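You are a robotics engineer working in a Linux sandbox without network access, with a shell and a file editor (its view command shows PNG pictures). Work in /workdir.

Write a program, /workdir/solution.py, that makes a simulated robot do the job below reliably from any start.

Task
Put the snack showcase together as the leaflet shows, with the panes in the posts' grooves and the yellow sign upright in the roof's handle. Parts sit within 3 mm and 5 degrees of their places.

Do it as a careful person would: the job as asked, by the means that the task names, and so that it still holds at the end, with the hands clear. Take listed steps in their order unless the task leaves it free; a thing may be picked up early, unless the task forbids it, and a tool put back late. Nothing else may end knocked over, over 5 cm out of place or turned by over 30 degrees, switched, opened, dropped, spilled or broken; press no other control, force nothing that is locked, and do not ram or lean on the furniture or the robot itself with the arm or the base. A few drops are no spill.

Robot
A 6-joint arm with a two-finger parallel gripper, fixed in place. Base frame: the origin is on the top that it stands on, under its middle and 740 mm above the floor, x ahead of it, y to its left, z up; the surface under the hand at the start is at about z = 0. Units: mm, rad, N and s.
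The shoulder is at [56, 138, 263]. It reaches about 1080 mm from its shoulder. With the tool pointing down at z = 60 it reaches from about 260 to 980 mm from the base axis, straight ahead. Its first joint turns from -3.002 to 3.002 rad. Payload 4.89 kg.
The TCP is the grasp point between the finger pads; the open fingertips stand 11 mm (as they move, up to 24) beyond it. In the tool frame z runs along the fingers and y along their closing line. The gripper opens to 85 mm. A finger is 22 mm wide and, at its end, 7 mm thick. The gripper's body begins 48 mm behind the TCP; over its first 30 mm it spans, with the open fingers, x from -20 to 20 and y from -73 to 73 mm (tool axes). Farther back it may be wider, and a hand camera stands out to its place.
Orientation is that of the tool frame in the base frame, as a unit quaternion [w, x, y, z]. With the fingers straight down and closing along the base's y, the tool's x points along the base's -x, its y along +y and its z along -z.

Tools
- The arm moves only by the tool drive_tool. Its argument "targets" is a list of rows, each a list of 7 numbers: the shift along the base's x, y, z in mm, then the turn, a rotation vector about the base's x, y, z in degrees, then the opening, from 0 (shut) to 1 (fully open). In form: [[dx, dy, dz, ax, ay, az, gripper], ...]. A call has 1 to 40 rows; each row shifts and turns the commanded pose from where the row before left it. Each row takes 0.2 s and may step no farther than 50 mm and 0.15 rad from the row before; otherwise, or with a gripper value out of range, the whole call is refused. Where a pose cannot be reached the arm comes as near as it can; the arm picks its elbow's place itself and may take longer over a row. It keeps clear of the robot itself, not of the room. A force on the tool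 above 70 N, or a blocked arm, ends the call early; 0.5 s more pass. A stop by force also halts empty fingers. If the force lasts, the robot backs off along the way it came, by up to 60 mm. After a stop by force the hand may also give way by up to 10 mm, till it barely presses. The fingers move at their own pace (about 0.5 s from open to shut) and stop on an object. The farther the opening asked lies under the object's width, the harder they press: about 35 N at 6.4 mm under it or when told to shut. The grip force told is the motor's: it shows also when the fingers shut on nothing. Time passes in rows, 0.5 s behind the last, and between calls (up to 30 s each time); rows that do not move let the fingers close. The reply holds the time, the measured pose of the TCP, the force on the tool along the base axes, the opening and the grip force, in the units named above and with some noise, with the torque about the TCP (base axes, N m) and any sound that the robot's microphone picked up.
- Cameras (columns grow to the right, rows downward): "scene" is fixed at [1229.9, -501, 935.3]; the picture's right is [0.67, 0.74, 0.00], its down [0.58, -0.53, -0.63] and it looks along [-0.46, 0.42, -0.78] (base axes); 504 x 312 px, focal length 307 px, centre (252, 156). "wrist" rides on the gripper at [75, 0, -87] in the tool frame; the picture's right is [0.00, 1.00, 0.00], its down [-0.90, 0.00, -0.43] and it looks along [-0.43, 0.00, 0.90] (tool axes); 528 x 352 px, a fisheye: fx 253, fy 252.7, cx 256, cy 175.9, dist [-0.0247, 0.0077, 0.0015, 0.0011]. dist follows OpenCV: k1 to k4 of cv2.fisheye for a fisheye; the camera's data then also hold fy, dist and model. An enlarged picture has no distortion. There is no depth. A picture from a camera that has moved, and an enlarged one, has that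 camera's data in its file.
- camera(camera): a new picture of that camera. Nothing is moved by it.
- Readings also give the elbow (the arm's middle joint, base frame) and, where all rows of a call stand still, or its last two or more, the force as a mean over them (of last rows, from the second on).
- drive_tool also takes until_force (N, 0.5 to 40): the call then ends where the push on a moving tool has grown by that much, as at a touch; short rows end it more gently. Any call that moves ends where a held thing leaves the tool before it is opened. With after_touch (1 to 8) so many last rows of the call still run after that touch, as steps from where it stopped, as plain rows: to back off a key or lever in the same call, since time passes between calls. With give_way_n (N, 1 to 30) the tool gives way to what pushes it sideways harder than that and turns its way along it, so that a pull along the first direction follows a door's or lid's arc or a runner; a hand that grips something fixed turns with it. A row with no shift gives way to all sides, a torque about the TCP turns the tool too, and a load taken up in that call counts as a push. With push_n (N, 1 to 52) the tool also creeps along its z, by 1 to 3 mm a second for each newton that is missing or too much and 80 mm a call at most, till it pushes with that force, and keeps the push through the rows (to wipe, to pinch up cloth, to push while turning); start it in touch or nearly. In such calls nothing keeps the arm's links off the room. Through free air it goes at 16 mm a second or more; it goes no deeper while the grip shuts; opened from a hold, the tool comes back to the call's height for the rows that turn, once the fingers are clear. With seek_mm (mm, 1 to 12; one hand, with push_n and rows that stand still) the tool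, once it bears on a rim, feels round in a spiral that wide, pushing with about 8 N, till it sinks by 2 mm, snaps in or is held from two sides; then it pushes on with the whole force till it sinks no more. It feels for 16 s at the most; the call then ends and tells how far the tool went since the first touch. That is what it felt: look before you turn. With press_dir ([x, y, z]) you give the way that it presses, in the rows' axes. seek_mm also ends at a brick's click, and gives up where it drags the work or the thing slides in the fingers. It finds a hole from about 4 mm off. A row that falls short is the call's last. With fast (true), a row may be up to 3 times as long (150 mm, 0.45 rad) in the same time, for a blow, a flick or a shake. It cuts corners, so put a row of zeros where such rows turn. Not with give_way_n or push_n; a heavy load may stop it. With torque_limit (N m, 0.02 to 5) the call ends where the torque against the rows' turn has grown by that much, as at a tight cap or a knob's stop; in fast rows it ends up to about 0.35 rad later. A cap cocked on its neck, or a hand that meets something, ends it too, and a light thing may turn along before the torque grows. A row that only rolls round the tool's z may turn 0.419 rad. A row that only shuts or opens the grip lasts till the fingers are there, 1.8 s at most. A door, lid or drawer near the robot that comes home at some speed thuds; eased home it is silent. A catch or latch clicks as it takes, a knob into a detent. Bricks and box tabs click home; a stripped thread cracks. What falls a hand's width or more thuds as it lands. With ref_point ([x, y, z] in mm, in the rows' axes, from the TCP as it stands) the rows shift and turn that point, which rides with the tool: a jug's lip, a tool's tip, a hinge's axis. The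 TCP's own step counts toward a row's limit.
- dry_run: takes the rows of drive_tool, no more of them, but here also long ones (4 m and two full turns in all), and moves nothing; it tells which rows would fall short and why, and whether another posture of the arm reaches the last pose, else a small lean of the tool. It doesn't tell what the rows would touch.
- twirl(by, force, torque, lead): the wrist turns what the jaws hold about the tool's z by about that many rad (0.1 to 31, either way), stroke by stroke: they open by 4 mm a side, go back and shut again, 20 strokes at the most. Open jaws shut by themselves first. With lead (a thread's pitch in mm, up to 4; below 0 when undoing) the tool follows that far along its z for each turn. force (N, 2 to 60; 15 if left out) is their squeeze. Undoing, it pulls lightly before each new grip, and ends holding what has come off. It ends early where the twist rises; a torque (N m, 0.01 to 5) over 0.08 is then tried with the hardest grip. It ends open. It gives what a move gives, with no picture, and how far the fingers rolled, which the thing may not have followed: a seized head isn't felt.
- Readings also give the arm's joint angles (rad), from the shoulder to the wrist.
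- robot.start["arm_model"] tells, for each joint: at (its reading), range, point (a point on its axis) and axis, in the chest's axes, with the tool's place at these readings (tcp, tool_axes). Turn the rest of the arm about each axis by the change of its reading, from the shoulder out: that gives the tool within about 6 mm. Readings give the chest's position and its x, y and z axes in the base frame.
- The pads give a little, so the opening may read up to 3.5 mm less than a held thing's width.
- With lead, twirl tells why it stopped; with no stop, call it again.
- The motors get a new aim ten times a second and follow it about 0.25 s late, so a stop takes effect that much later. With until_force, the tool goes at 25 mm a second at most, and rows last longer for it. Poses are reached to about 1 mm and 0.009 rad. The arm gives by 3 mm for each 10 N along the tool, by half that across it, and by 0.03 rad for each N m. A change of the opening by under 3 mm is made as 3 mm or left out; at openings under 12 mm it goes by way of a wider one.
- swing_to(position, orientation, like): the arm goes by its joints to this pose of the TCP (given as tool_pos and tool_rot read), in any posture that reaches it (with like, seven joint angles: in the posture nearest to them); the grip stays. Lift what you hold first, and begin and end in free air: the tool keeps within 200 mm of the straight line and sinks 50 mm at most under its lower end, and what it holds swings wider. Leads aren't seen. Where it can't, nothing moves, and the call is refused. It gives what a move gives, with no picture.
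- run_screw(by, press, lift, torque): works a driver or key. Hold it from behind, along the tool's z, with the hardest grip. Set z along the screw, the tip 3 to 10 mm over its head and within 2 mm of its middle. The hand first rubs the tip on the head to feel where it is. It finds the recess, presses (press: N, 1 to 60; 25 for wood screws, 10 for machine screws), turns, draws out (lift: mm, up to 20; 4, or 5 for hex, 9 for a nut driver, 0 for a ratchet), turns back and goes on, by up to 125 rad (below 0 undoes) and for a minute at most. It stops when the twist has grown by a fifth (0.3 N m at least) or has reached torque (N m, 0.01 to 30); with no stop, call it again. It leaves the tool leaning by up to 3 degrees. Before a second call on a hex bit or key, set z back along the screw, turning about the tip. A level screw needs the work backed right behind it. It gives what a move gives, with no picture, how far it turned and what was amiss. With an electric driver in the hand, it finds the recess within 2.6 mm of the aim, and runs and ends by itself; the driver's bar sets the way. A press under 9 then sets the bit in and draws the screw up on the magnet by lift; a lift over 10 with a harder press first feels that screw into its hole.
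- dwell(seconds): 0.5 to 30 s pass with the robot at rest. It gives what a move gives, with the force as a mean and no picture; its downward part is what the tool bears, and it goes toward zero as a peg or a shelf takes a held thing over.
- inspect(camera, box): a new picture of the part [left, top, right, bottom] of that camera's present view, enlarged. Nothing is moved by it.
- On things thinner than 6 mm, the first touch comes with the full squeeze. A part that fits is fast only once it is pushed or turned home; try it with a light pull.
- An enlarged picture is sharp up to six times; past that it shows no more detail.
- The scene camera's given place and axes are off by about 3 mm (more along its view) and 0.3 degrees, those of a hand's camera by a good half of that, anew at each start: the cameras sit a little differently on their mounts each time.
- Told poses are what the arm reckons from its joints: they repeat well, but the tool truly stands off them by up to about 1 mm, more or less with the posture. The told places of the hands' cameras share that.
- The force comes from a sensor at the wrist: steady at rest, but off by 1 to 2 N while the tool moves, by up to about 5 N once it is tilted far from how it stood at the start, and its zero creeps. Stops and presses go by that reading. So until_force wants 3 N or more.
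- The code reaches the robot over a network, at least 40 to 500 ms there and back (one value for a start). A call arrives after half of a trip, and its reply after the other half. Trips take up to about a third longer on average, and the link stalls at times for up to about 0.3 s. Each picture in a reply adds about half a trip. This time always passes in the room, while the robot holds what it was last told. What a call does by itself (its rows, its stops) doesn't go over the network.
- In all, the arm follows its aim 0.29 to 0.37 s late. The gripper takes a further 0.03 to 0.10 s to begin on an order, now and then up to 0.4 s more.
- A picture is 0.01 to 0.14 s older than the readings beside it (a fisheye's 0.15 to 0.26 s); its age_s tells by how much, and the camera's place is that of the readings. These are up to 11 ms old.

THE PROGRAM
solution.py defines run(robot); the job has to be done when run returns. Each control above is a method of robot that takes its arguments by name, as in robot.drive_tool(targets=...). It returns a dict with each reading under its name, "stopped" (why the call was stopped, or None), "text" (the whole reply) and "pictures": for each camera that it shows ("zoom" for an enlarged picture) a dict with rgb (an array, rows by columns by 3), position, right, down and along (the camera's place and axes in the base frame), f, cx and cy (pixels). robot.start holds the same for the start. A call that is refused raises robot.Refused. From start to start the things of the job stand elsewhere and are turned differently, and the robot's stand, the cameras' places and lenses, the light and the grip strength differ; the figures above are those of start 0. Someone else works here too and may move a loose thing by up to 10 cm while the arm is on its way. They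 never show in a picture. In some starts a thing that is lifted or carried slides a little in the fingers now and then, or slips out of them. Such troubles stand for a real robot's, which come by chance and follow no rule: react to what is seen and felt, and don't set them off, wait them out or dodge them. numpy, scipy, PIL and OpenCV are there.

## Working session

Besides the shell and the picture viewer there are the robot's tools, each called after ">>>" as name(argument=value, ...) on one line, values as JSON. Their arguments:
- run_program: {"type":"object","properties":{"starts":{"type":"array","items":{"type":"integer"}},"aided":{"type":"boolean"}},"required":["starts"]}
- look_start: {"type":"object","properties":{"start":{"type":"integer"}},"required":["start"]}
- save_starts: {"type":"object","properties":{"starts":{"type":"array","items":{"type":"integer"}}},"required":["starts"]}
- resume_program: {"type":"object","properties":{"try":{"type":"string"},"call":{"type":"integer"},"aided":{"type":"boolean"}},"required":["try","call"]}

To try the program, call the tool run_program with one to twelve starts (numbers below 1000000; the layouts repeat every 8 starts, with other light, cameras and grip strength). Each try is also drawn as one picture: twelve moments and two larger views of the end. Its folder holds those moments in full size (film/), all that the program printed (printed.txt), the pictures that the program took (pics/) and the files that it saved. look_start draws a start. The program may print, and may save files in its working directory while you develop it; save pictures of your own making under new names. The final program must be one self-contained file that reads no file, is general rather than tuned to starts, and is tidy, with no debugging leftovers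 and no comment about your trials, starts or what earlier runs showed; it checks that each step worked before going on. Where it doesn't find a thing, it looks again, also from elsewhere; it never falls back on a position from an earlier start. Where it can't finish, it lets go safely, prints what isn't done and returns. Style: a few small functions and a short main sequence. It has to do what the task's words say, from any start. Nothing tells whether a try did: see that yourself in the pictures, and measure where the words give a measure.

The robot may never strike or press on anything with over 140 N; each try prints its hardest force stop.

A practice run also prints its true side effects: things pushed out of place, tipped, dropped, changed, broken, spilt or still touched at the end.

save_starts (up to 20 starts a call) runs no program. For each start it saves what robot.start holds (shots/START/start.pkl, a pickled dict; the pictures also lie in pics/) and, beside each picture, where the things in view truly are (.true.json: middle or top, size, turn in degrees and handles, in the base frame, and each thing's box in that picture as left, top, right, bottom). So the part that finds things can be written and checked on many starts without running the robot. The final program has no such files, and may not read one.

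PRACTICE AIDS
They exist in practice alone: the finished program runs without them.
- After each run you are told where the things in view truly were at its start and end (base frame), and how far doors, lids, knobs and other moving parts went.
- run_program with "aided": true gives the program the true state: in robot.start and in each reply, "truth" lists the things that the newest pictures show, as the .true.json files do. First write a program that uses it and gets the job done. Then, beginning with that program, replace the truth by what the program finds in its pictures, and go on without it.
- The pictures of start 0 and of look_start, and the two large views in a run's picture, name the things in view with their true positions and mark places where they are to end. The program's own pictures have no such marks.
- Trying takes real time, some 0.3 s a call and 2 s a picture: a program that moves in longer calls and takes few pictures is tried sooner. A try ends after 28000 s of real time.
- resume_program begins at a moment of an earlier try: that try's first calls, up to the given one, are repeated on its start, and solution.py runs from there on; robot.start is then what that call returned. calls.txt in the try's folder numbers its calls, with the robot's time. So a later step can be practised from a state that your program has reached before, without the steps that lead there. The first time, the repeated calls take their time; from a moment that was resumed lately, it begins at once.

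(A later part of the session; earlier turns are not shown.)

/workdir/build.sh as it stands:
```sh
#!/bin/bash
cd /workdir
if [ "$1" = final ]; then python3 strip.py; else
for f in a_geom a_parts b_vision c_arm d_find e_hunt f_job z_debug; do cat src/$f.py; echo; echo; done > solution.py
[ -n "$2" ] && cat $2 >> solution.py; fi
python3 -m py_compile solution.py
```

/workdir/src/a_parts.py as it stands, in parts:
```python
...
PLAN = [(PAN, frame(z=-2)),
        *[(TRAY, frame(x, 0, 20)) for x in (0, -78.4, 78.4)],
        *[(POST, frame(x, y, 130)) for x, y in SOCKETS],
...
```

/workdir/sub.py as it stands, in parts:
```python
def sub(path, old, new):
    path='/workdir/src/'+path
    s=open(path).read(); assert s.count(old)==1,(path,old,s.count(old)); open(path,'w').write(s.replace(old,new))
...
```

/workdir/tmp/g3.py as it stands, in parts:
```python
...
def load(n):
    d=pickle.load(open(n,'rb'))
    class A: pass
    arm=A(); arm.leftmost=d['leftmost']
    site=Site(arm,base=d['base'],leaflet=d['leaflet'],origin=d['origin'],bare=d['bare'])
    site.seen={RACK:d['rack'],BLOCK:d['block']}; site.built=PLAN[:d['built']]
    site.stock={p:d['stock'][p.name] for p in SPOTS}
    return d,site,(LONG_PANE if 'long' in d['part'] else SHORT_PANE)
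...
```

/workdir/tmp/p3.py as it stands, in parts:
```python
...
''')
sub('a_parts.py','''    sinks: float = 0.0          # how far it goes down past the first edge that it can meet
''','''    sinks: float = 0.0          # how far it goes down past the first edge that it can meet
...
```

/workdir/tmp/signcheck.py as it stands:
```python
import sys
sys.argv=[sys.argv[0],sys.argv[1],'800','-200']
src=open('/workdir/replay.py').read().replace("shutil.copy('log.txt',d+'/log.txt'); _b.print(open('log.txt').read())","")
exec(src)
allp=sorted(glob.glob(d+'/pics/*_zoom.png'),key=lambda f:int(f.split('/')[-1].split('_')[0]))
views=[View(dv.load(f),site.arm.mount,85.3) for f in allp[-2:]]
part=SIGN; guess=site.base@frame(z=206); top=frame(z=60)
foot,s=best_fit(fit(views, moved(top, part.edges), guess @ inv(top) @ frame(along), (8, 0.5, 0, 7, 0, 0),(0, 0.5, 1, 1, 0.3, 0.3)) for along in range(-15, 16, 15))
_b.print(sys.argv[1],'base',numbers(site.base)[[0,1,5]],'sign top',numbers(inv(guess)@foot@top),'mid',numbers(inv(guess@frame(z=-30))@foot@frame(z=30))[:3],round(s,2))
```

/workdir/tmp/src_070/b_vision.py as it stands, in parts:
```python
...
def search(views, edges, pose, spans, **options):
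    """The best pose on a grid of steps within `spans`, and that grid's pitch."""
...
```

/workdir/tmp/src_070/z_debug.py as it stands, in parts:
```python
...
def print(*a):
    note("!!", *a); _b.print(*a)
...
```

```bash
cd /workdir && python3 - <<'E'
import glob,re,numpy as np,collections
np.set_printoptions(precision=1,suppress=True,linewidth=220)
nom={0:(0,0,-16),1:(0,0,10),2:(-78,0,10),3:(78,0,10),4:(130,-80,50),5:(-130,-80,50),6:(130,80,50),7:(-130,80,50),8:(-130,0,63.8),9:(130,0,63.8),10:(0,80,63.8),11:(0,-80,63.8),12:(0,0,140),13:(0,0,176)}
R=collections.defaultdict(dict)
for d in sorted(glob.glob('runs/072_*')):
    for l in open(d+'/log.txt'):
        m=re.search(r'AUDIT(\d+) (\d+) (.*?) \[(.*?)\] yaw (\S+) tilt (\S+)',l)
        if m: R[int(m[2])][d[-3:]]=(np.array(m[4].split(),float)-nom[int(m[2])],float(m[5]),float(m[6]),m[3],int(m[1]))
for k in sorted(R):
    v=R[k]; E=np.array([x[0] for x in v.values()])
    print(k,list(v.values())[0][3].ljust(11),len(v),'x',E[:,0],'y',E[:,1],'zmax',abs(E[:,2]).max().round(1),'dist',np.linalg.norm(E,axis=1).max().round(1),'yaw',max(abs(x[1]) for x in v.values()),'tilt',max(x[2] for x in v.values()))
E
for d in runs/072_*; do echo $d; grep "see tray\|lower tray\|^.*!! tray" $d/log.txt | cut -c1-110 | tail -7; done
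```

```text
0 water pan   8 x [ 0.  1.  0.  0.  1.  1. -1. -1.] y [-0.  -0.1 -0.  -0.   1.  -0.   0.2  1. ] zmax 0.0 dist 1.4 yaw 0.4 tilt 0.0
1 tray        8 x [ 1.  0.  1.  1. -0.  0.  0.  0.] y [ 0.1 -0.  -0.1  0.2  1.   1.   0.   0. ] zmax 0.0 dist 1.0 yaw 0.7 tilt 0.0
2 tray        8 x [ 0.2 -0.2  0.8 -0.1 -0.1  0.  -1.1 -1. ] y [-0.8  0.6 -0.2  0.4  0.9  1.2 -0.4 -0.4] zmax 0.0 dist 1.2 yaw 0.7 tilt 0.0
3 tray        8 x [ 2.1  2.2  1.2  2.1  1.   2.   0.1 -1. ] y [-0.8  0.3  0.1 -0.1  1.2  0.8  0.5  0.4] zmax 0.0 dist 2.2 yaw 0.7 tilt 0.0
4 post        8 x [ 0.7  0.7  0.4 -0.4  0.3  0.8 -0.2 -0.6] y [-0.1  0.5  0.  -0.2  0.2  0.3 -0.8  0.6] zmax 0.0 dist 0.9 yaw 0.4 tilt 0.0
5 post        8 x [ 0.7 -0.  -0.3 -0.8  0.1  0.7 -0.5 -0.6] y [-0.6  0.1  0.5 -0.1  0.7  0.6 -0.2  0.4] zmax 0.0 dist 0.9 yaw 1.4 tilt 0.0
6 post        8 x [ 0.4  0.   0.3 -1.2 -0.1  0.3  0.5 -0.4] y [-0.3 -0.1 -0.5 -0.2  0.3  0.4  0.2 -0.4] zmax 0.0 dist 1.2 yaw 0.4 tilt 0.0
7 post        8 x [ 0.5  0.3  0.6 -0.6 -0.3  0.2  0.1 -0.4] y [-0.8 -0.5 -0.1  0.  -0.2  0.6 -0.2 -0.6] zmax 0.0 dist 0.9 yaw 0.9 tilt 0.0
8 short pane  8 x [ 0.4  0.6 -0.4  0.3  0.9 -0.1 -0.5 -1. ] y [ 0.3 -0.8 -0.3  0.1  0.8 -0.4  0.9  0.4] zmax 0.2 dist 1.2 yaw 0.6 tilt 0.0
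9 short pane  8 x [ 0.7  0.3  0.4 -0.3  0.1  0.1 -0.1 -1. ] y [-1.2 -0.3  0.3 -0.1  0.2  0.4  1.3  0.6] zmax 0.2 dist 1.4 yaw 0.4 tilt 0.0
10 long pane   8 x [ 0.8  0.7  1.  -0.1  0.8  1.2  0.8 -0.4] y [ 0.1  0.2  0.2  1.   0.1  1.  -0.1  0. ] zmax 0.2 dist 1.6 yaw 0.6 tilt 0.0
11 long pane   8 x [ 1.3 -0.7  0.1 -0.1  1.2  1.8  0.2 -0.6] y [-0.7  0.8  0.8 -0.1  1.   0.9 -0.1  1. ] zmax 0.2 dist 2.0 yaw 0.4 tilt 0.0
12 roof        8 x [ 1.   0.   0.1 -0.2 -0.   0.  -1.1 -2. ] y [ 0.1 -0.   1.   1.   1.   0.  -0.8 -0. ] zmax 0.0 dist 2.0 yaw 0.7 tilt 0.0
13 sign        8 x [ 1.   1.   1.   0.8  1.   1.  -1.1 -2. ] y [ 0.1 -0.1 -0.1  1.1  1.  -0.  -0.8 -0. ] zmax 0.0 dist 2.0 yaw 0.4 tilt 0.0
runs/072_start156
[186:297] see tray [ 0.86  0.31  2.54 -0.4  -5.68  0.27] 0.9
[206:331] lower tray True [ 0.82 -0.34  1.47  0.41 -0.31 -0.15] [ 0.3 -0.4  1.6]
[218:346] see tray [ 0.2  -0.12  2.79 -0.32 -5.62 -0.73] 0.9
[235:375] lower tray True [-0.18 -0.08  0.66 -0.1  -0.31  0.17] [ 0.4 -0.8  0.4]
[247:391] see tray [ 0.49  0.1   0.61 -0.46 -1.4  -0.11] 0.92
[289:488] lower tray True [ 0.33 -0.28  0.73 -0.11 -0.15  0.31] [ 0.1 -0.5  1.1]
[301:504] see tray [ 0.28 -0.33  0.66 -0.2   0.6   0.36] 0.95
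runs/072_start157
[107:178] lower tray True [ 0.19 -0.18 -0.18  0.09 -0.04 -0.16] [ 0.4 -1.2  0.6]
[119:192] see tray [-0.02  0.46  0.07 -0.32  0.41 -0.44] 0.9
[143:231] lower tray True [-0.23 -0.28 -0.38 -0.   -0.03  0.29] [ 0.  -0.6  0.5]
[155:245] see tray [-0.03  0.61  1.35 -0.23 -1.43 -0.2 ] 0.94
[195:332] lower tray True [ 0.68 -0.14  0.35 -0.04 -0.07 -0.21] [-0.1 -1.8  0.6]
[207:346] see tray [ 0.78  0.48  0.34 -0.68  0.24 -0.7 ] 0.94
runs/072_start158
[92:171] lower tray True [ 0.14 -0.26  0.04  0.1   0.05 -0.03] [ 0.7 -0.4  1.8]
[104:187] see tray [ 0.42  0.05  0.37 -0.44  0.62 -0.53] 0.89
[116:211] !! tray: it is no longer where it was
[145:263] lower tray True [ 0.58  0.03  0.04 -0.05 -0.13  0.09] [1.  0.2 1.2]
[157:279] see tray [ 1.31  0.6   0.19 -0.05 -1.92  0.05] 0.91
[196:375] lower tray True [ 0.05  0.04 -0.16  0.03  0.5  -0.  ] [0.4 0.1 1.9]
[208:391] see tray [ 0.58  0.55  0.64 -0.1   0.6  -0.19] 0.84
runs/072_start159
[90:178] lower tray True [-0.03 -0.43  0.29  0.29  0.5   0.01] [0.4 0.  0.9]
[102:195] see tray [ 0.43  0.38  0.39 -0.05  0.72 -0.26] 0.96
[126:240] lower tray True [ 0.23 -0.11  0.48  0.03  0.26 -0.01] [-0.4 -0.3  1.4]
[138:258] see tray [ 1.31  0.4   0.64 -0.26 -1.28 -0.38] 0.91
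[178:358] lower tray True [ 0.34 -0.32  0.42 -0.16  0.27 -0.15] [-0.2 -0.3  1.2]
[190:378] see tray [ 1.    0.2   0.2  -0.18  0.54  0.29] 0.98
runs/072_start160
[93:156] lower tray True [ 0.38 -0.1   0.47  0.02  0.24  0.1 ] [ 0.   0.  -0.6]
[105:169] see tray [ 0.55  0.58  0.11 -0.46  2.77 -0.11] 0.88
[127:206] lower tray True [-0.21  0.32 -0.3   0.16  0.14  0.04] [ 0.5 -0.1  0.8]
[139:221] see tray [-0.02  0.73  0.24 -0.41 -2.22 -0.37] 0.89
[182:315] lower tray True [ 0.47 -0.13  0.25  0.17 -0.15 -0.2 ] [ 0.2  0.  -0.7]
[194:329] see tray [ 0.2   0.64  0.64 -0.05  0.29 -0.24] 0.95
runs/072_start161
[105:162] see tray [-0.16  0.57  0.02 -0.83  0.59 -0.5 ] 0.89
[129:202] lower tray True [ 0.4   0.13  0.23  0.4   0.08 -0.08] [ 0.2 -0.3  0.8]
[141:216] see tray [ 0.29  0.57  0.05 -0.1  -1.74 -0.18] 0.92
[182:308] lower tray True [ 0.18  0.45  4.75 -0.04 -0.28 -0.  ] [-0.4 -0.3 -0.3]
[182:308] !! tray: it does not go home
[194:321] lower tray True [ 0.64 -0.25  1.85  0.1   0.07  0.1 ] [-0.1 -0.6  1.2]
[206:335] see tray [ 1.04  0.1   0.63 -0.02  0.66  0.16] 0.98
runs/072_start162
[93:180] lower tray True [ 0.54  0.04  0.16 -0.04  0.15  0.1 ] [0.1 0.8 0.8]
[105:198] see tray [-0.02  0.63 -0.59 -1.23  0.79 -0.88] 0.89
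[117:224] !! tray: it is no longer where it was
[150:287] lower tray True [ 0.34  0.2   0.43 -0.02  0.12  0.1 ] [0.2 0.6 1. ]
[162:304] see tray [ 0.64  0.45 -0.76 -0.57 -2.54 -0.05] 0.91
[204:411] lower tray True [ 0.27  0.55 -0.3  -0.03  0.17  0.07] [0.2 0.8 0.8]
[216:428] see tray [-0.37  0.7   0.01  0.1   0.75 -0.15] 0.96
runs/072_start163
[92:169] lower tray True [ 0.66 -0.2   0.27 -0.07  0.25 -0.13] [ 0.3 -0.8  0.6]
[104:185] see tray [ 0.12 -0.09  0.21  0.    0.88 -0.21] 0.97
[127:228] lower tray True [ 0.61 -0.03  0.4   0.23 -0.34  0.2 ] [-0.8 -0.3 -0.5]
[139:245] see tray [ 0.56  0.2   0.3  -0.17 -1.35 -0.08] 0.95
[163:295] lower tray True [-0.57 -0.03  0.06  0.33 -0.2   0.1 ] [-0.5 -0.4 -0.3]
[175:316] see tray [-0.96  0.19  0.28  0.11  0.81  0.01] 0.97
```

```bash
cd /workdir && python3 - <<'E'
from sub import sub
sub('a_parts.py','for x in (0, -78.4, 78.4)]','for x in (0, -78.6, 78.1)]')
E
./build.sh final && awk 'length>120' solution.py; mkdir -p tmp/src_073 && cp src/*.py solution.py tmp/src_073/; diff tmp/src_070/solution.py solution.py
```

```text
176c176
<         *[(TRAY, frame(x, 0, 20)) for x in (0, -78.4, 78.4)],
---
>         *[(TRAY, frame(x, 0, 20)) for x in (0, -78.6, 78.1)],
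1329c1329
<     """Whether a measured pose lies within the task's tolerance of the target."""
---
>     """Whether a measured pose lies well within the task's tolerance of the target."""
1332c1332
<     return any(np.all(error < (2.1, 2.4, min(part.play, 3.6), 5, 5, 4)) for error in errors)
---
>     return any(np.all(error < (2.1, 2.4, min(part.play, 3.6), 3, 4, 4)) for error in errors)
```

>>> run_program(starts=[168,169,170,171,172,173,174,175,176,177,178,179])

```text
start 168: the program ran to its end; ended at 1191 s after 582 calls; force stops 0; side effects: none; picture: runs/073_start168/film.png
truly, at the start (base frame, mm): showcase base middle [602.0, -119.0, 29.0], turned -2.0 degrees; water pan middle [397.0, 60.0, 14.0], turned 1.0 degrees; snack tray middle [831.0, -202.0, 10.0], turned 0.0 degrees; snack tray middle [925.0, -163.0, 10.0], turned 3.0 degrees; snack tray middle [1075.0, -170.0, 10.0], turned -12.0 degrees; corner post middle [606.0, 34.0, 84.0], turned -1.0 degrees; corner post middle [666.0, 33.0, 84.0], turned -1.0 degrees; corner post middle [726.0, 31.0, 84.0], turned -1.0 degrees; corner post middle [786.0, 30.0, 84.0], turned -1.0 degrees; short pane middle [939.0, 37.0, 70.0], turned -26.0 degrees; short pane middle [953.0, 67.0, 70.0], turned -26.0 degrees; long pane middle [968.0, 96.0, 70.0], turned -26.0 degrees; long pane middle [982.0, 126.0, 70.0], turned -26.0 degrees; showcase roof middle [271.0, -141.0, 20.0], turned -6.0 degrees; snack sign middle [923.0, 6.0, 36.0], turned -26.0 degrees; leaflet middle [259.0, 287.0, 133.0], turned 6.0 degrees
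truly, at the end (base frame, mm): showcase base middle [602.0, -119.0, 29.0], turned -2.0 degrees; snack tray middle [680.0, -122.0, 62.0], turned -2.0 degrees; corner post middle [735.0, -45.0, 102.0], turned -2.0 degrees; corner post middle [469.0, -195.0, 102.0], turned -2.0 degrees; corner post middle [729.0, -204.0, 102.0], turned -2.0 degrees; short pane middle [732.0, -124.0, 116.0], turned 88.0 degrees; long pane middle [599.0, -199.0, 116.0], turned -2.0 degrees; showcase roof middle [602.0, -120.0, 192.0], turned -2.0 degrees; snack sign middle [602.0, -120.0, 228.0], turned -2.0 degrees; post block middle [696.0, 32.0, 12.0], turned -1.0 degrees
tray: it is no longer where it was
tray: it slipped out of the fingers
the showcase is together

start 169: the program ran to its end; ended at 1023 s after 508 calls; force stops 0; side effects: none; picture: runs/073_start169/film.png
truly, at the start (base frame, mm): showcase base middle [599.0, -116.0, 29.0], turned 2.0 degrees; water pan middle [268.0, -2.0, 14.0], turned 15.0 degrees; snack tray middle [811.0, -232.0, 10.0], turned 6.0 degrees; snack tray middle [917.0, -243.0, 10.0], turned -5.0 degrees; snack tray middle [1079.0, -191.0, 10.0], turned 19.0 degrees; corner post middle [475.0, 49.0, 84.0], turned 1.0 degrees; corner post middle [535.0, 50.0, 84.0], turned 1.0 degrees; corner post middle [595.0, 51.0, 84.0], turned 1.0 degrees; corner post middle [655.0, 53.0, 84.0], turned 1.0 degrees; short pane middle [890.0, -72.0, 70.0], turned -3.0 degrees; short pane middle [892.0, -39.0, 70.0], turned -3.0 degrees; long pane middle [894.0, -6.0, 70.0], turned -3.0 degrees; long pane middle [896.0, 27.0, 70.0], turned -3.0 degrees; showcase roof middle [261.0, -189.0, 20.0], turned 2.0 degrees; snack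 sign middle [888.0, -107.0, 36.0], turned -3.0 degrees; post block middle [565.0, 51.0, 12.0], turned 1.0 degrees
truly, at the end (base frame, mm): showcase base middle [599.0, -116.0, 29.0], turned 2.0 degrees; snack tray middle [600.0, -115.0, 62.0], turned 2.0 degrees; snack tray middle [521.0, -118.0, 62.0], turned 2.0 degrees; snack tray middle [678.0, -112.0, 62.0], turned 2.0 degrees; corner post middle [727.0, -32.0, 102.0], turned 2.0 degrees; corner post middle [472.0, -199.0, 102.0], turned 2.0 degrees; corner post middle [732.0, -192.0, 102.0], turned 2.0 degrees; short pane middle [729.0, -111.0, 116.0], turned 92.0 degrees; long pane middle [603.0, -195.0, 116.0], turned 2.0 degrees; showcase roof middle [599.0, -116.0, 192.0], turned 2.0 degrees; snack sign middle [599.0, -115.0, 228.0], turned 2.0 degrees
the showcase is together

start 170: the program ran to its end; ended at 924 s after 506 calls; force stops 0; side effects: none; picture: runs/073_start170/film.png
truly, at the start (base frame, mm): showcase base middle [600.0, -129.0, 29.0], turned 9.0 degrees; water pan middle [262.0, -13.0, 14.0], turned 1.0 degrees; snack tray middle [827.0, -242.0, 10.0], turned 0.0 degrees; snack tray middle [932.0, -235.0, 10.0], turned 1.0 degrees; snack tray middle [1067.0, -223.0, 10.0], turned -11.0 degrees; corner post middle [541.0, 53.0, 84.0], turned -4.0 degrees; corner post middle [601.0, 49.0, 84.0], turned -4.0 degrees; corner post middle [661.0, 46.0, 84.0], turned -4.0 degrees; corner post middle [721.0, 42.0, 84.0], turned -4.0 degrees; short pane middle [958.0, -54.0, 70.0], turned -9.0 degrees; short pane middle [963.0, -22.0, 70.0], turned -9.0 degrees; long pane middle [968.0, 11.0, 70.0], turned -9.0 degrees; long pane middle [973.0,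 44.0, 70.0], turned -9.0 degrees; showcase roof middle [271.0, -183.0, 20.0], turned 2.0 degrees; snack sign middle [953.0, -89.0, 36.0], turned -9.0 degrees
truly, at the end (base frame, mm): showcase base middle [600.0, -129.0, 29.0], turned 9.0 degrees; snack tray middle [599.0, -129.0, 62.0], turned 9.0 degrees; snack tray middle [523.0, -141.0, 62.0], turned 9.0 degrees; snack tray middle [677.0, -116.0, 62.0], turned 9.0 degrees; corner post middle [715.0, -29.0, 102.0], turned 9.0 degrees; corner post middle [484.0, -229.0, 102.0], turned 9.0 degrees; corner post middle [741.0, -187.0, 102.0], turned 10.0 degrees; short pane middle [728.0, -107.0, 116.0], turned 99.0 degrees; long pane middle [612.0, -209.0, 116.0], turned 9.0 degrees; showcase roof middle [599.0, -129.0, 192.0], turned 9.0 degrees; snack sign middle [600.0, -129.0, 228.0], turned 9.0 degrees; post block middle [631.0, 47.0, 12.0], turned -4.0 degrees
the showcase is together

start 171: the program ran to its end; ended at 993 s after 513 calls; force stops 0; side effects: none; picture: runs/073_start171/film.png
truly, at the start (base frame, mm): showcase base middle [613.0, -68.0, 29.0], turned 0.0 degrees; water pan middle [319.0, 50.0, 14.0], turned 6.0 degrees; snack tray middle [816.0, -170.0, 10.0], turned 1.0 degrees; snack tray middle [916.0, -184.0, 10.0], turned -4.0 degrees; snack tray middle [1031.0, -201.0, 10.0], turned -8.0 degrees; corner post middle [578.0, 91.0, 84.0], turned 1.0 degrees; corner post middle [638.0, 93.0, 84.0], turned 1.0 degrees; corner post middle [698.0, 94.0, 84.0], turned 1.0 degrees; corner post middle [758.0, 95.0, 84.0], turned 1.0 degrees; short pane middle [943.0, 21.0, 70.0], turned -31.0 degrees; short pane middle [959.0, 49.0, 70.0], turned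 -31.0 degrees; long pane middle [976.0, 78.0, 70.0], turned -31.0 degrees; long pane middle [993.0, 106.0, 70.0], turned -31.0 degrees; showcase roof middle [254.0, -162.0, 20.0], turned 0.0 degrees; snack sign middle [925.0, -9.0, 36.0], turned -31.0 degrees; post block middle [668.0, 93.0, 12.0], turned 1.0 degrees
truly, at the end (base frame, mm): showcase base middle [613.0, -68.0, 29.0], turned 0.0 degrees; snack tray middle [690.0, -68.0, 62.0], turned -180.0 degrees; corner post middle [743.0, 11.0, 102.0], turned 0.0 degrees; corner post middle [482.0, -147.0, 102.0], turned 0.0 degrees; corner post middle [742.0, -148.0, 102.0], turned 0.0 degrees; short pane middle [742.0, -68.0, 116.0], turned 90.0 degrees; long pane middle [614.0, 12.0, 116.0], turned 0.0 degrees; long pane middle [613.0, -147.0, 116.0], turned 0.0 degrees; showcase roof middle [612.0, -68.0, 192.0], turned 0.0 degrees; snack sign middle [613.0, -67.0, 228.0], turned 0.0 degrees
the showcase is together

start 172: the program ran to its end; ended at 958 s after 538 calls; force stops 0; side effects: none; picture: runs/073_start172/film.png
truly, at the start (base frame, mm): showcase base middle [592.0, -176.0, 29.0], turned -9.0 degrees; water pan middle [298.0, -34.0, 14.0], turned -6.0 degrees; snack tray middle [816.0, -262.0, 10.0], turned -5.0 degrees; snack tray middle [915.0, -306.0, 10.0], turned 1.0 degrees; snack tray middle [1040.0, -283.0, 10.0], turned 22.0 degrees; corner post middle [576.0, 28.0, 84.0], turned -3.0 degrees; corner post middle [636.0, 25.0, 84.0], turned -3.0 degrees; corner post middle [696.0, 21.0, 84.0], turned -3.0 degrees; corner post middle [756.0, 18.0, 84.0], turned -3.0 degrees; short pane middle [917.0, -45.0, 70.0], turned -19.0 degrees; short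 pane middle [927.0, -14.0, 70.0], turned -19.0 degrees; long pane middle [938.0, 18.0, 70.0], turned -19.0 degrees; long pane middle [948.0, 49.0, 70.0], turned -19.0 degrees; showcase roof middle [254.0, -238.0, 20.0], turned 6.0 degrees; snack sign middle [906.0, -78.0, 36.0], turned -19.0 degrees
truly, at the end (base frame, mm): showcase base middle [592.0, -176.0, 29.0], turned -9.0 degrees; snack tray middle [593.0, -177.0, 62.0], turned -9.0 degrees; snack tray middle [516.0, -164.0, 62.0], turned -9.0 degrees; snack tray middle [670.0, -189.0, 62.0], turned -9.0 degrees; corner post middle [733.0, -117.0, 102.0], turned -8.0 degrees; corner post middle [452.0, -236.0, 102.0], turned -9.0 degrees; corner post middle [709.0, -275.0, 102.0], turned -9.0 degrees; short pane middle [721.0, -197.0, 116.0], turned 81.0 degrees; long pane middle [605.0, -98.0, 116.0], turned -9.0 degrees; long pane middle [581.0, -255.0, 116.0], turned -9.0 degrees; showcase roof middle [593.0, -176.0, 192.0], turned -9.0 degrees; snack sign middle [593.0, -177.0, 228.0], turned -9.0 degrees; post block middle [666.0, 23.0, 12.0], turned -3.0 degrees
the showcase is together

start 173: the program ran to its end; ended at 1341 s after 651 calls; force stops 0; side effects: none; picture: runs/073_start173/film.png
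truly, at the start (base frame, mm): showcase base middle [605.0, -151.0, 29.0], turned 4.0 degrees; water pan middle [283.0, -17.0, 14.0], turned 0.0 degrees; snack tray middle [822.0, -222.0, 10.0], turned -9.0 degrees; snack tray middle [926.0, -222.0, 10.0], turned 1.0 degrees; snack tray middle [1054.0, -192.0, 10.0], turned -1.0 degrees; corner post middle [450.0, 43.0, 84.0], turned -12.0 degrees; corner post middle [508.0, 30.0, 84.0], turned -12.0 degrees; corner post middle [567.0, 18.0, 84.0], turned -12.0 degrees; corner post middle [626.0, 6.0, 84.0], turned -12.0 degrees; short pane middle [937.0, -17.0, 70.0], turned 14.0 degrees; short pane middle [929.0, 15.0, 70.0], turned 14.0 degrees; long pane middle [921.0, 47.0, 70.0], turned 14.0 degrees; long pane middle [914.0, 79.0, 70.0], turned 14.0 degrees; showcase roof middle [243.0, -205.0, 20.0], turned 4.0 degrees; snack sign middle [945.0, -51.0, 36.0], turned 14.0 degrees
truly, at the end (base frame, mm): showcase base middle [605.0, -151.0, 29.0], turned 4.0 degrees; snack tray middle [685.0, -145.0, 62.0], turned 4.0 degrees; corner post middle [729.0, -62.0, 102.0], turned 4.0 degrees; corner post middle [741.0, -221.0, 102.0], turned 4.0 degrees; short pane middle [736.0, -142.0, 116.0], turned 94.0 degrees; showcase roof middle [605.0, -150.0, 192.0], turned 4.0 degrees; snack sign middle [606.0, -150.0, 228.0], turned 4.0 degrees; post block middle [538.0, 24.0, 12.0], turned -12.0 degrees
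tray: it slipped out of the fingers
tray: it slipped out of the fingers
sign: it slipped out of the fingers
the showcase is together

start 174: the program ran to its end; ended at 995 s after 495 calls; force stops 0; side effects: none; picture: runs/073_start174/film.png
truly, at the start (base frame, mm): showcase base middle [604.0, -165.0, 29.0], turned 4.0 degrees; water pan middle [295.0, -13.0, 14.0], turned 19.0 degrees; snack tray middle [819.0, -289.0, 10.0], turned 6.0 degrees; snack tray middle [927.0, -295.0, 10.0], turned -6.0 degrees; snack tray middle [1055.0, -252.0, 10.0], turned -13.0 degrees; corner post middle [446.0, -16.0, 84.0], turned 6.0 degrees; corner post middle [506.0, -9.0, 84.0], turned 6.0 degrees; corner post middle [565.0, -2.0, 84.0], turned 6.0 degrees; corner post middle [625.0, 5.0, 84.0], turned 6.0 degrees; short pane middle [860.0, -38.0, 70.0], turned -25.0 degrees; short pane middle [874.0, -8.0, 70.0], turned -25.0 degrees; long pane middle [888.0, 22.0, 70.0], turned -25.0 degrees; long pane middle [901.0, 52.0, 70.0], turned -25.0 degrees; showcase roof middle [283.0, -220.0, 20.0], turned 0.0 degrees; snack sign middle [846.0, -70.0, 36.0], turned -25.0 degrees; leaflet middle [319.0, 197.0, 133.0], turned 0.0 degrees
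truly, at the end (base frame, mm): showcase base middle [604.0, -165.0, 29.0], turned 4.0 degrees; snack tray middle [526.0, -171.0, 62.0], turned 4.0 degrees; corner post middle [469.0, -95.0, 102.0], turned 4.0 degrees; corner post middle [480.0, -254.0, 102.0], turned 4.0 degrees; corner post middle [739.0, -235.0, 102.0], turned 4.0 degrees; short pane middle [475.0, -175.0, 116.0], turned 94.0 degrees; long pane middle [610.0, -245.0, 116.0], turned 4.0 degrees; showcase roof middle [604.0, -165.0, 192.0], turned 4.0 degrees; snack sign middle [604.0, -165.0, 228.0], turned 4.0 degrees; post block middle [536.0, -7.0, 12.0], turned 6.0 degrees
the showcase is together

start 175: the program ran to its end; ended at 983 s after 524 calls; force stops 0; side effects: none; picture: runs/073_start175/film.png
truly, at the start (base frame, mm): showcase base middle [596.0, -165.0, 29.0], turned -9.0 degrees; water pan middle [247.0, -17.0, 14.0], turned -21.0 degrees; snack tray middle [822.0, -174.0, 10.0], turned -2.0 degrees; snack tray middle [920.0, -222.0, 10.0], turned 6.0 degrees; snack tray middle [1079.0, -201.0, 10.0], turned 12.0 degrees; corner post middle [522.0, 20.0, 84.0], turned 8.0 degrees; corner post middle [582.0, 28.0, 84.0], turned 8.0 degrees; corner post middle [641.0, 36.0, 84.0], turned 8.0 degrees; corner post middle [701.0, 45.0, 84.0], turned 8.0 degrees; short pane middle [913.0, 29.0, 70.0], turned 35.0 degrees; short pane middle [894.0, 56.0, 70.0], turned 35.0 degrees; long pane middle [875.0, 83.0, 70.0], turned 35.0 degrees; long pane middle [856.0, 110.0, 70.0], turned 35.0 degrees; showcase roof middle [266.0, -212.0, 20.0], turned 1.0 degrees; snack sign middle [933.0, 0.0, 36.0], turned 35.0 degrees
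truly, at the end (base frame, mm): showcase base middle [596.0, -165.0, 29.0], turned -9.0 degrees; snack tray middle [673.0, -177.0, 62.0], turned -10.0 degrees; corner post middle [736.0, -107.0, 102.0], turned -9.0 degrees; corner post middle [454.0, -223.0, 102.0], turned -9.0 degrees; corner post middle [711.0, -264.0, 102.0], turned -9.0 degrees; short pane middle [724.0, -185.0, 116.0], turned 81.0 degrees; long pane middle [584.0, -243.0, 116.0], turned -9.0 degrees; showcase roof middle [596.0, -164.0, 192.0], turned -9.0 degrees; snack sign middle [596.0, -164.0, 228.0], turned -9.0 degrees; post block middle [611.0, 32.0, 12.0], turned 8.0 degrees
tray: it does not go home
tray: it does not go home
the showcase is together

start 176: the program ran to its end; ended at 926 s after 522 calls; force stops 0; side effects: none; picture: runs/073_start176/film.png
truly, at the start (base frame, mm): showcase base middle [602.0, -119.0, 29.0], turned -2.0 degrees; water pan middle [397.0, 60.0, 14.0], turned 1.0 degrees; snack tray middle [831.0, -202.0, 10.0], turned 0.0 degrees; snack tray middle [925.0, -163.0, 10.0], turned 3.0 degrees; snack tray middle [1075.0, -170.0, 10.0], turned -12.0 degrees; corner post middle [606.0, 34.0, 84.0], turned -1.0 degrees; corner post middle [666.0, 33.0, 84.0], turned -1.0 degrees; corner post middle [726.0, 31.0, 84.0], turned -1.0 degrees; corner post middle [786.0, 30.0, 84.0], turned -1.0 degrees; short pane middle [939.0, 37.0, 70.0], turned -26.0 degrees; short pane middle [953.0, 67.0, 70.0], turned -26.0 degrees; long pane middle [968.0, 96.0, 70.0], turned -26.0 degrees; long pane middle [982.0, 126.0, 70.0], turned -26.0 degrees; showcase roof middle [271.0, -141.0, 20.0], turned -6.0 degrees; snack sign middle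 [923.0, 6.0, 36.0], turned -26.0 degrees; post block middle [696.0, 32.0, 12.0], turned -1.0 degrees
truly, at the end (base frame, mm): showcase base middle [602.0, -119.0, 29.0], turned -2.0 degrees; snack tray middle [602.0, -120.0, 62.0], turned -2.0 degrees; snack tray middle [524.0, -116.0, 62.0], turned -2.0 degrees; snack tray middle [680.0, -123.0, 62.0], turned -2.0 degrees; corner post middle [735.0, -45.0, 102.0], turned -2.0 degrees; corner post middle [469.0, -195.0, 102.0], turned -2.0 degrees; corner post middle [729.0, -205.0, 102.0], turned -2.0 degrees; short pane middle [732.0, -125.0, 116.0], turned 88.0 degrees; long pane middle [605.0, -40.0, 116.0], turned -2.0 degrees; long pane middle [598.0, -199.0, 116.0], turned -2.0 degrees; showcase roof middle [601.0, -120.0, 192.0], turned -2.0 degrees; snack sign middle [601.0, -120.0, 228.0], turned -2.0 degrees; post block middle [696.0, 33.0, 12.0], turned -1.0 degrees
the showcase is together

start 177: the program ran to its end; ended at 927 s after 513 calls; force stops 0; side effects: none; picture: runs/073_start177/film.png
truly, at the start (base frame, mm): showcase base middle [599.0, -116.0, 29.0], turned 2.0 degrees; water pan middle [268.0, -2.0, 14.0], turned 15.0 degrees; snack tray middle [811.0, -232.0, 10.0], turned 6.0 degrees; snack tray middle [917.0, -243.0, 10.0], turned -5.0 degrees; snack tray middle [1079.0, -191.0, 10.0], turned 19.0 degrees; corner post middle [475.0, 49.0, 84.0], turned 1.0 degrees; corner post middle [535.0, 50.0, 84.0], turned 1.0 degrees; corner post middle [595.0, 51.0, 84.0], turned 1.0 degrees; corner post middle [655.0, 53.0, 84.0], turned 1.0 degrees; short pane middle [890.0, -72.0, 70.0], turned -3.0 degrees; short pane middle [892.0, -39.0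, 70.0], turned -3.0 degrees; long pane middle [894.0, -6.0, 70.0], turned -3.0 degrees; long pane middle [896.0, 27.0, 70.0], turned -3.0 degrees; showcase roof middle [261.0, -189.0, 20.0], turned 2.0 degrees; snack sign middle [888.0, -107.0, 36.0], turned -3.0 degrees; post block middle [565.0, 51.0, 12.0], turned 1.0 degrees
truly, at the end (base frame, mm): showcase base middle [599.0, -116.0, 29.0], turned 2.0 degrees; snack tray middle [600.0, -115.0, 62.0], turned 2.0 degrees; snack tray middle [521.0, -118.0, 62.0], turned 2.0 degrees; snack tray middle [678.0, -114.0, 62.0], turned 2.0 degrees; corner post middle [467.0, -40.0, 102.0], turned 2.0 degrees; corner post middle [472.0, -200.0, 102.0], turned 1.0 degrees; corner post middle [732.0, -192.0, 102.0], turned 2.0 degrees; short pane middle [470.0, -119.0, 116.0], turned 92.0 degrees; long pane middle [598.0, -35.0, 116.0], turned 2.0 degrees; long pane middle [603.0, -196.0, 116.0], turned 2.0 degrees; showcase roof middle [599.0, -116.0, 192.0], turned 2.0 degrees; snack sign middle [600.0, -115.0, 228.0], turned 2.0 degrees
water pan: it is no longer where it was
the showcase is together

start 178: the program ran to its end; ended at 1019 s after 514 calls; force stops 0; side effects: none; picture: runs/073_start178/film.png
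truly, at the start (base frame, mm): showcase base middle [600.0, -129.0, 29.0], turned 9.0 degrees; water pan middle [262.0, -13.0, 14.0], turned 1.0 degrees; snack tray middle [827.0, -242.0, 10.0], turned 0.0 degrees; snack tray middle [932.0, -235.0, 10.0], turned 1.0 degrees; snack tray middle [1067.0, -223.0, 10.0], turned -11.0 degrees; corner post middle [541.0, 53.0, 84.0], turned -4.0 degrees; corner post middle [601.0, 49.0, 84.0], turned -4.0 degrees; corner post middle [661.0, 46.0, 84.0], turned -4.0 degrees; corner post middle [721.0, 42.0, 84.0], turned -4.0 degrees; short pane middle [958.0, -54.0, 70.0], turned -9.0 degrees; short pane middle [963.0, -22.0, 70.0], turned -9.0 degrees; long pane middle [968.0, 11.0, 70.0], turned -9.0 degrees; long pane middle [973.0, 44.0, 70.0], turned -9.0 degrees; showcase roof middle [271.0, -183.0, 20.0], turned 2.0 degrees; snack sign middle [953.0, -89.0, 36.0], turned -9.0 degrees; leaflet middle [318.0, 222.0, 133.0], turned -5.0 degrees
truly, at the end (base frame, mm): showcase base middle [600.0, -129.0, 29.0], turned 9.0 degrees; snack tray middle [522.0, -141.0, 62.0], turned 9.0 degrees; corner post middle [459.0, -71.0, 102.0], turned 9.0 degrees; corner post middle [484.0, -229.0, 102.0], turned 9.0 degrees; short pane middle [471.0, -149.0, 116.0], turned 99.0 degrees; showcase roof middle [598.0, -128.0, 192.0], turned 9.0 degrees; snack sign middle [600.0, -128.0, 228.0], turned 9.0 degrees; post block middle [631.0, 48.0, 12.0], turned -3.0 degrees
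water pan: it is no longer where it was
the showcase is together

start 179: the program ran to its end; ended at 892 s after 485 calls; force stops 0; side effects: none; picture: runs/073_start179/film.png
truly, at the start (base frame, mm): showcase base middle [613.0, -68.0, 29.0], turned 0.0 degrees; water pan middle [319.0, 50.0, 14.0], turned 6.0 degrees; snack tray middle [816.0, -170.0, 10.0], turned 1.0 degrees; snack tray middle [916.0, -184.0, 10.0], turned -4.0 degrees; snack tray middle [1031.0, -201.0, 10.0], turned -8.0 degrees; corner post middle [578.0, 91.0, 84.0], turned 1.0 degrees; corner post middle [638.0, 93.0, 84.0], turned 1.0 degrees; corner post middle [698.0, 94.0, 84.0], turned 1.0 degrees; corner post middle [758.0, 95.0, 84.0], turned 1.0 degrees; short pane middle [943.0, 21.0, 70.0], turned -31.0 degrees; short pane middle [959.0, 49.0, 70.0], turned -31.0 degrees; long pane middle [976.0, 78.0, 70.0], turned -31.0 degrees; long pane middle [993.0, 106.0, 70.0], turned -31.0 degrees; showcase roof middle [254.0, -162.0, 20.0], turned 0.0 degrees; snack sign middle [925.0, -9.0, 36.0], turned -31.0 degrees; post block middle [668.0, 93.0, 12.0], turned 1.0 degrees
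truly, at the end (base frame, mm): showcase base middle [613.0, -68.0, 29.0], turned 0.0 degrees; snack tray middle [691.0, -68.0, 62.0], turned -180.0 degrees; corner post middle [743.0, 12.0, 102.0], turned 0.0 degrees; corner post middle [482.0, -147.0, 102.0], turned 0.0 degrees; corner post middle [742.0, -149.0, 102.0], turned 0.0 degrees; short pane middle [743.0, -69.0, 116.0], turned 90.0 degrees; long pane middle [612.0, -147.0, 116.0], turned 0.0 degrees; showcase roof middle [612.0, -68.0, 192.0], turned 0.0 degrees; snack sign middle [613.0, -68.0, 228.0], turned 0.0 degrees
the showcase is together
```

```bash
cd /workdir; cat > tmp/signs.sh <<'E'
#!/bin/bash
cd /workdir; ls -d runs/$1_* | sed 's#runs/##' | xargs -P 4 -I{} sh -c 'sed "s#/workdir/tmp/rp#/workdir/tmp/rp_{}#g" replay.py > tmp/replay_{}.py; sed "s#/workdir/replay.py#/workdir/tmp/replay_{}.py#" tmp/signcheck.py > tmp/sc_{}.py; python3 tmp/sc_{}.py {} 2>&1 | tail -1; rm -rf tmp/rp_{} tmp/replay_{}.py tmp/sc_{}.py' | sort | cut -c1-170
E
chmod +x tmp/signs.sh; tmp/signs.sh 073; cat > tmp/ends.py <<'E'
import glob,sys,json,cv2,numpy as np
tiles=[]
for d in sorted(glob.glob(f'/workdir/runs/{sys.argv[1]}_*')):
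    f=sorted(glob.glob(d+'/film/11_*.png'))[0]; im=cv2.imread(f); im=cv2.resize(im,(504,312))
    cv2.putText(im,d[-3:],(5,25),0,0.8,(0,255,255),2); tiles.append(im)
while len(tiles)%3: tiles.append(0*tiles[0])
cv2.imwrite('/workdir/tmp/m.png',np.vstack([np.hstack(tiles[i:i+3]) for i in range(0,len(tiles),3)]))
E
python3 tmp/ends.py 073; python3 - <<'E'
import glob,json
a=sorted(glob.glob('/workdir/runs/073_start169/pics/*.json'),key=lambda f:int(f.split('/')[-1].split('_')[0]))
for f in a[-20:]:
    j=json.load(open(f)); print(f.split('/')[-1],[round(x) for x in j['position']],round(j['f']))
E
```

```text
073_start168 base [ 602.39 -119.74   -2.26] sign top [ 0.13 -0.2   0.44  0.19 -0.02 -0.09] mid [ 0.13 -0.1   0.44] 0.89
073_start169 base [ 599.28 -115.46    1.83] sign top [-0.17  0.11  0.53  0.77  0.04  0.06] mid [-0.19  0.51  0.54] 0.88
073_start170 base [ 599.3  -128.68    9.1 ] sign top [-0.38  0.09  0.16  0.13  0.02 -0.16] mid [-0.39  0.15  0.16] 0.89
073_start171 base [612.55 -68.35  -0.09] sign top [ 0.    2.25  0.41 -1.45  0.01  0.03] mid [-0.    1.49  0.42] 0.93
073_start172 base [ 593.02 -176.79   -8.58] sign top [-0.62  0.06  0.59 -0.14 -0.04  0.03] mid [-0.6  -0.01  0.59] 0.86
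073_start173 base [ 606.33 -149.6     4.26] sign top [ 0.27  0.21  0.23  0.28 -0.    0.03] mid [0.27 0.35 0.23] 0.92
073_start174 base [ 604.29 -164.99    4.31] sign top [-0.41  0.1   0.66  0.35  0.04  0.06] mid [-0.43  0.28  0.66] 0.88
073_start175 base [ 595.55 -164.59   -9.23] sign top [-0.42  0.4   0.87  0.16 -0.    0.09] mid [-0.42  0.48  0.87] 0.9
073_start176 base [ 600.93 -119.45   -2.1 ] sign top [-1.07 -0.06  0.28  0.48  0.19 -0.09] mid [-1.17  0.19  0.28] 0.91
073_start177 base [ 600.24 -115.66    1.75] sign top [ 0.52  0.19  0.97  0.27 -0.01  0.23] mid [0.52 0.33 0.97] 0.89
073_start178 base [ 598.93 -128.06    9.46] sign top [0.15 0.05 0.41 0.67 0.06 0.23] mid [0.12 0.4  0.41] 0.88
073_start179 base [612.82 -68.13  -0.38] sign top [-0.41 -0.57  0.64  0.74  0.02  0.16] mid [-0.43 -0.18  0.65] 0.92
455_zoom.json [526, -108, 343] 422
458_zoom.json [830, -35, 308] 495
460_zoom.json [819, -40, 298] 422
471_wrist.json [506, -199, 406] 253
489_zoom.json [531, -268, 343] 422
493_zoom.json [517, -118, 383] 457
494_zoom.json [517, -118, 383] 425
497_wrist.json [351, -100, 533] 253
500_zoom.json [250, -190, 352] 412
503_zoom.json [235, -188, 182] 322
511_zoom.json [562, -116, 360] 222
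525_zoom.json [591, -231, 512] 442
528_zoom.json [455, -120, 512] 516
531_zoom.json [583, -1, 512] 443
534_zoom.json [830, -36, 338] 536
537_zoom.json [805, -170, 325] 507
540_zoom.json [811, -41, 325] 514
551_zoom.json [515, -118, 388] 675
560_zoom.json [520, -187, 440] 404
563_zoom.json [517, -58, 441] 411
```

View /workdir/tmp/m.png

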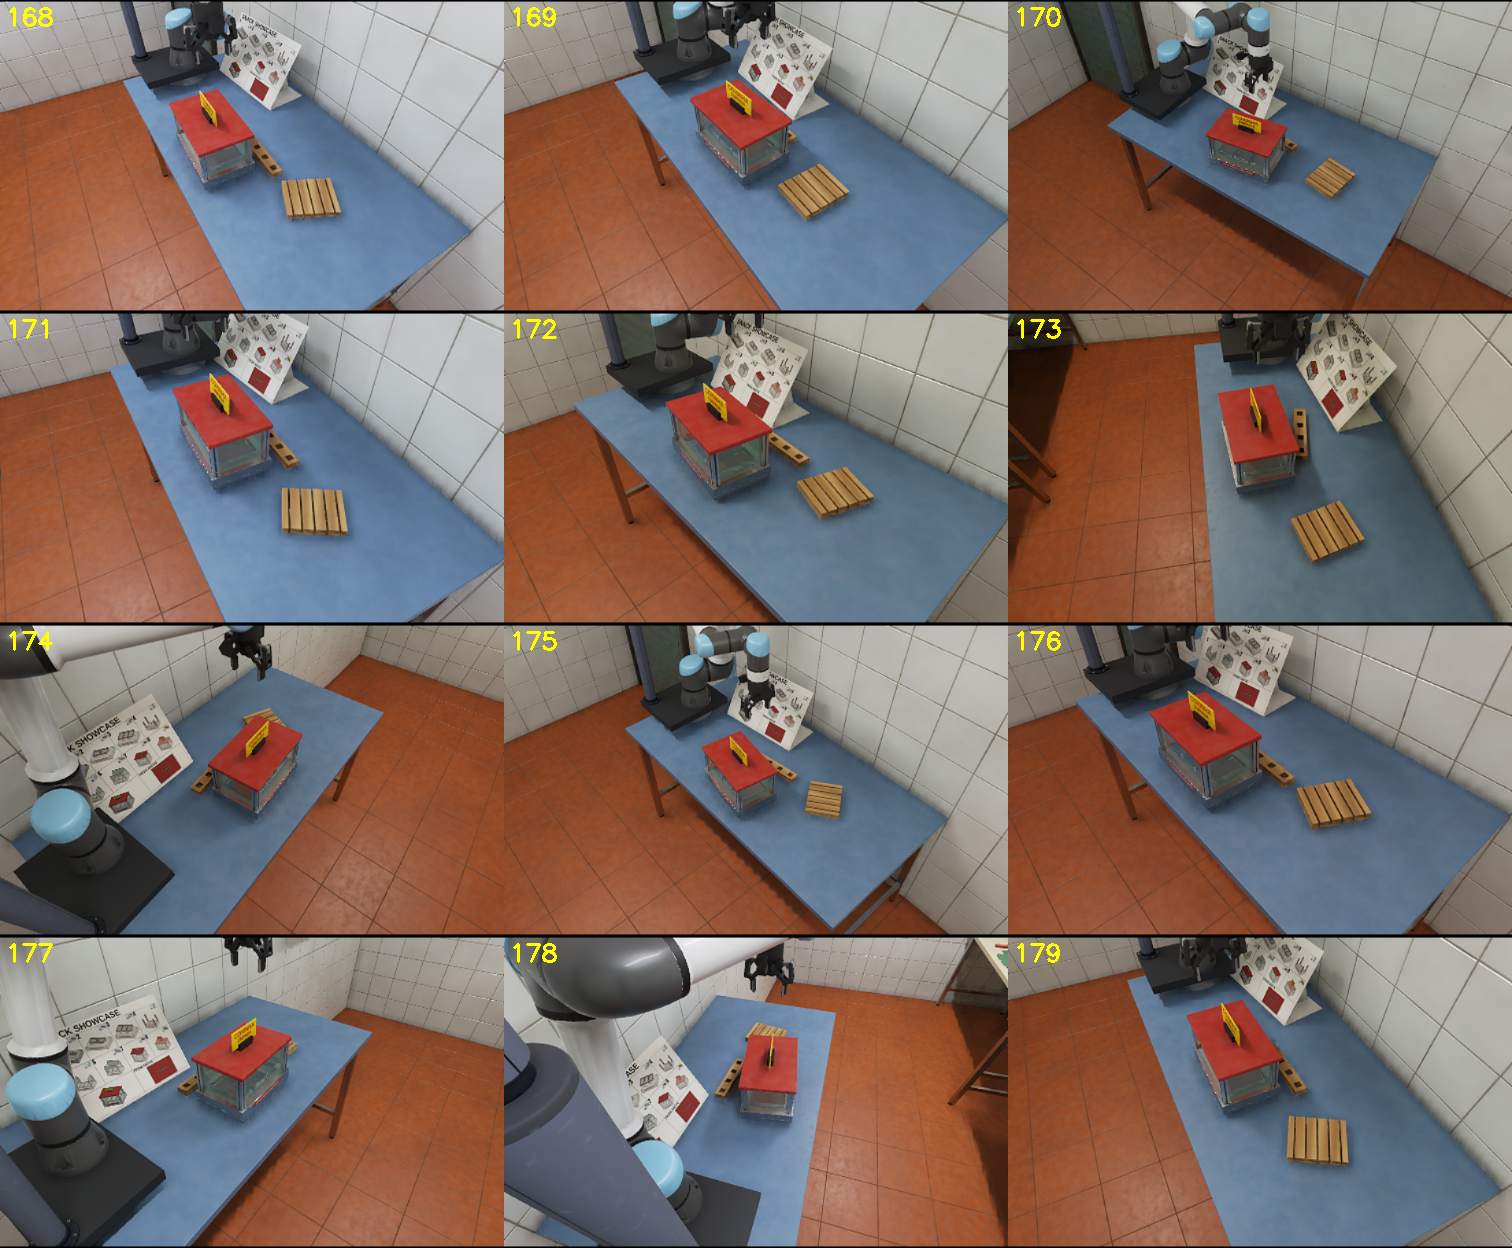

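```bash
cd /workdir && cat > tmp/insides.py <<'E'
import glob,sys,json,cv2,numpy as np
tiles=[]
for d in sorted(glob.glob(f'/workdir/runs/{sys.argv[1]}_*')):
    a=sorted(glob.glob(d+'/pics/*_zoom.json'),key=lambda f:int(f.split('/')[-1].split('_')[0]))
    P=[np.array(json.load(open(f))['position']) for f in a]
    k=[i for i in range(1,len(a)) if np.linalg.norm(P[i]-P[i-1])<0.5 and P[i][2]>360][-1]
    im=cv2.imread(a[k-1].replace('.json','.png')); im=cv2.resize(im,(380,380),interpolation=cv2.INTER_AREA)
    cv2.putText(im,d[-3:],(5,25),0,0.8,(0,255,255),2); tiles.append(im)
while len(tiles)%4: tiles.append(0*tiles[0])
cv2.imwrite('/workdir/tmp/m.png',np.vstack([np.hstack(tiles[i:i+4]) for i in range(0,len(tiles),4)]))
E
python3 tmp/insides.py 073
```

```text
(no output)
```

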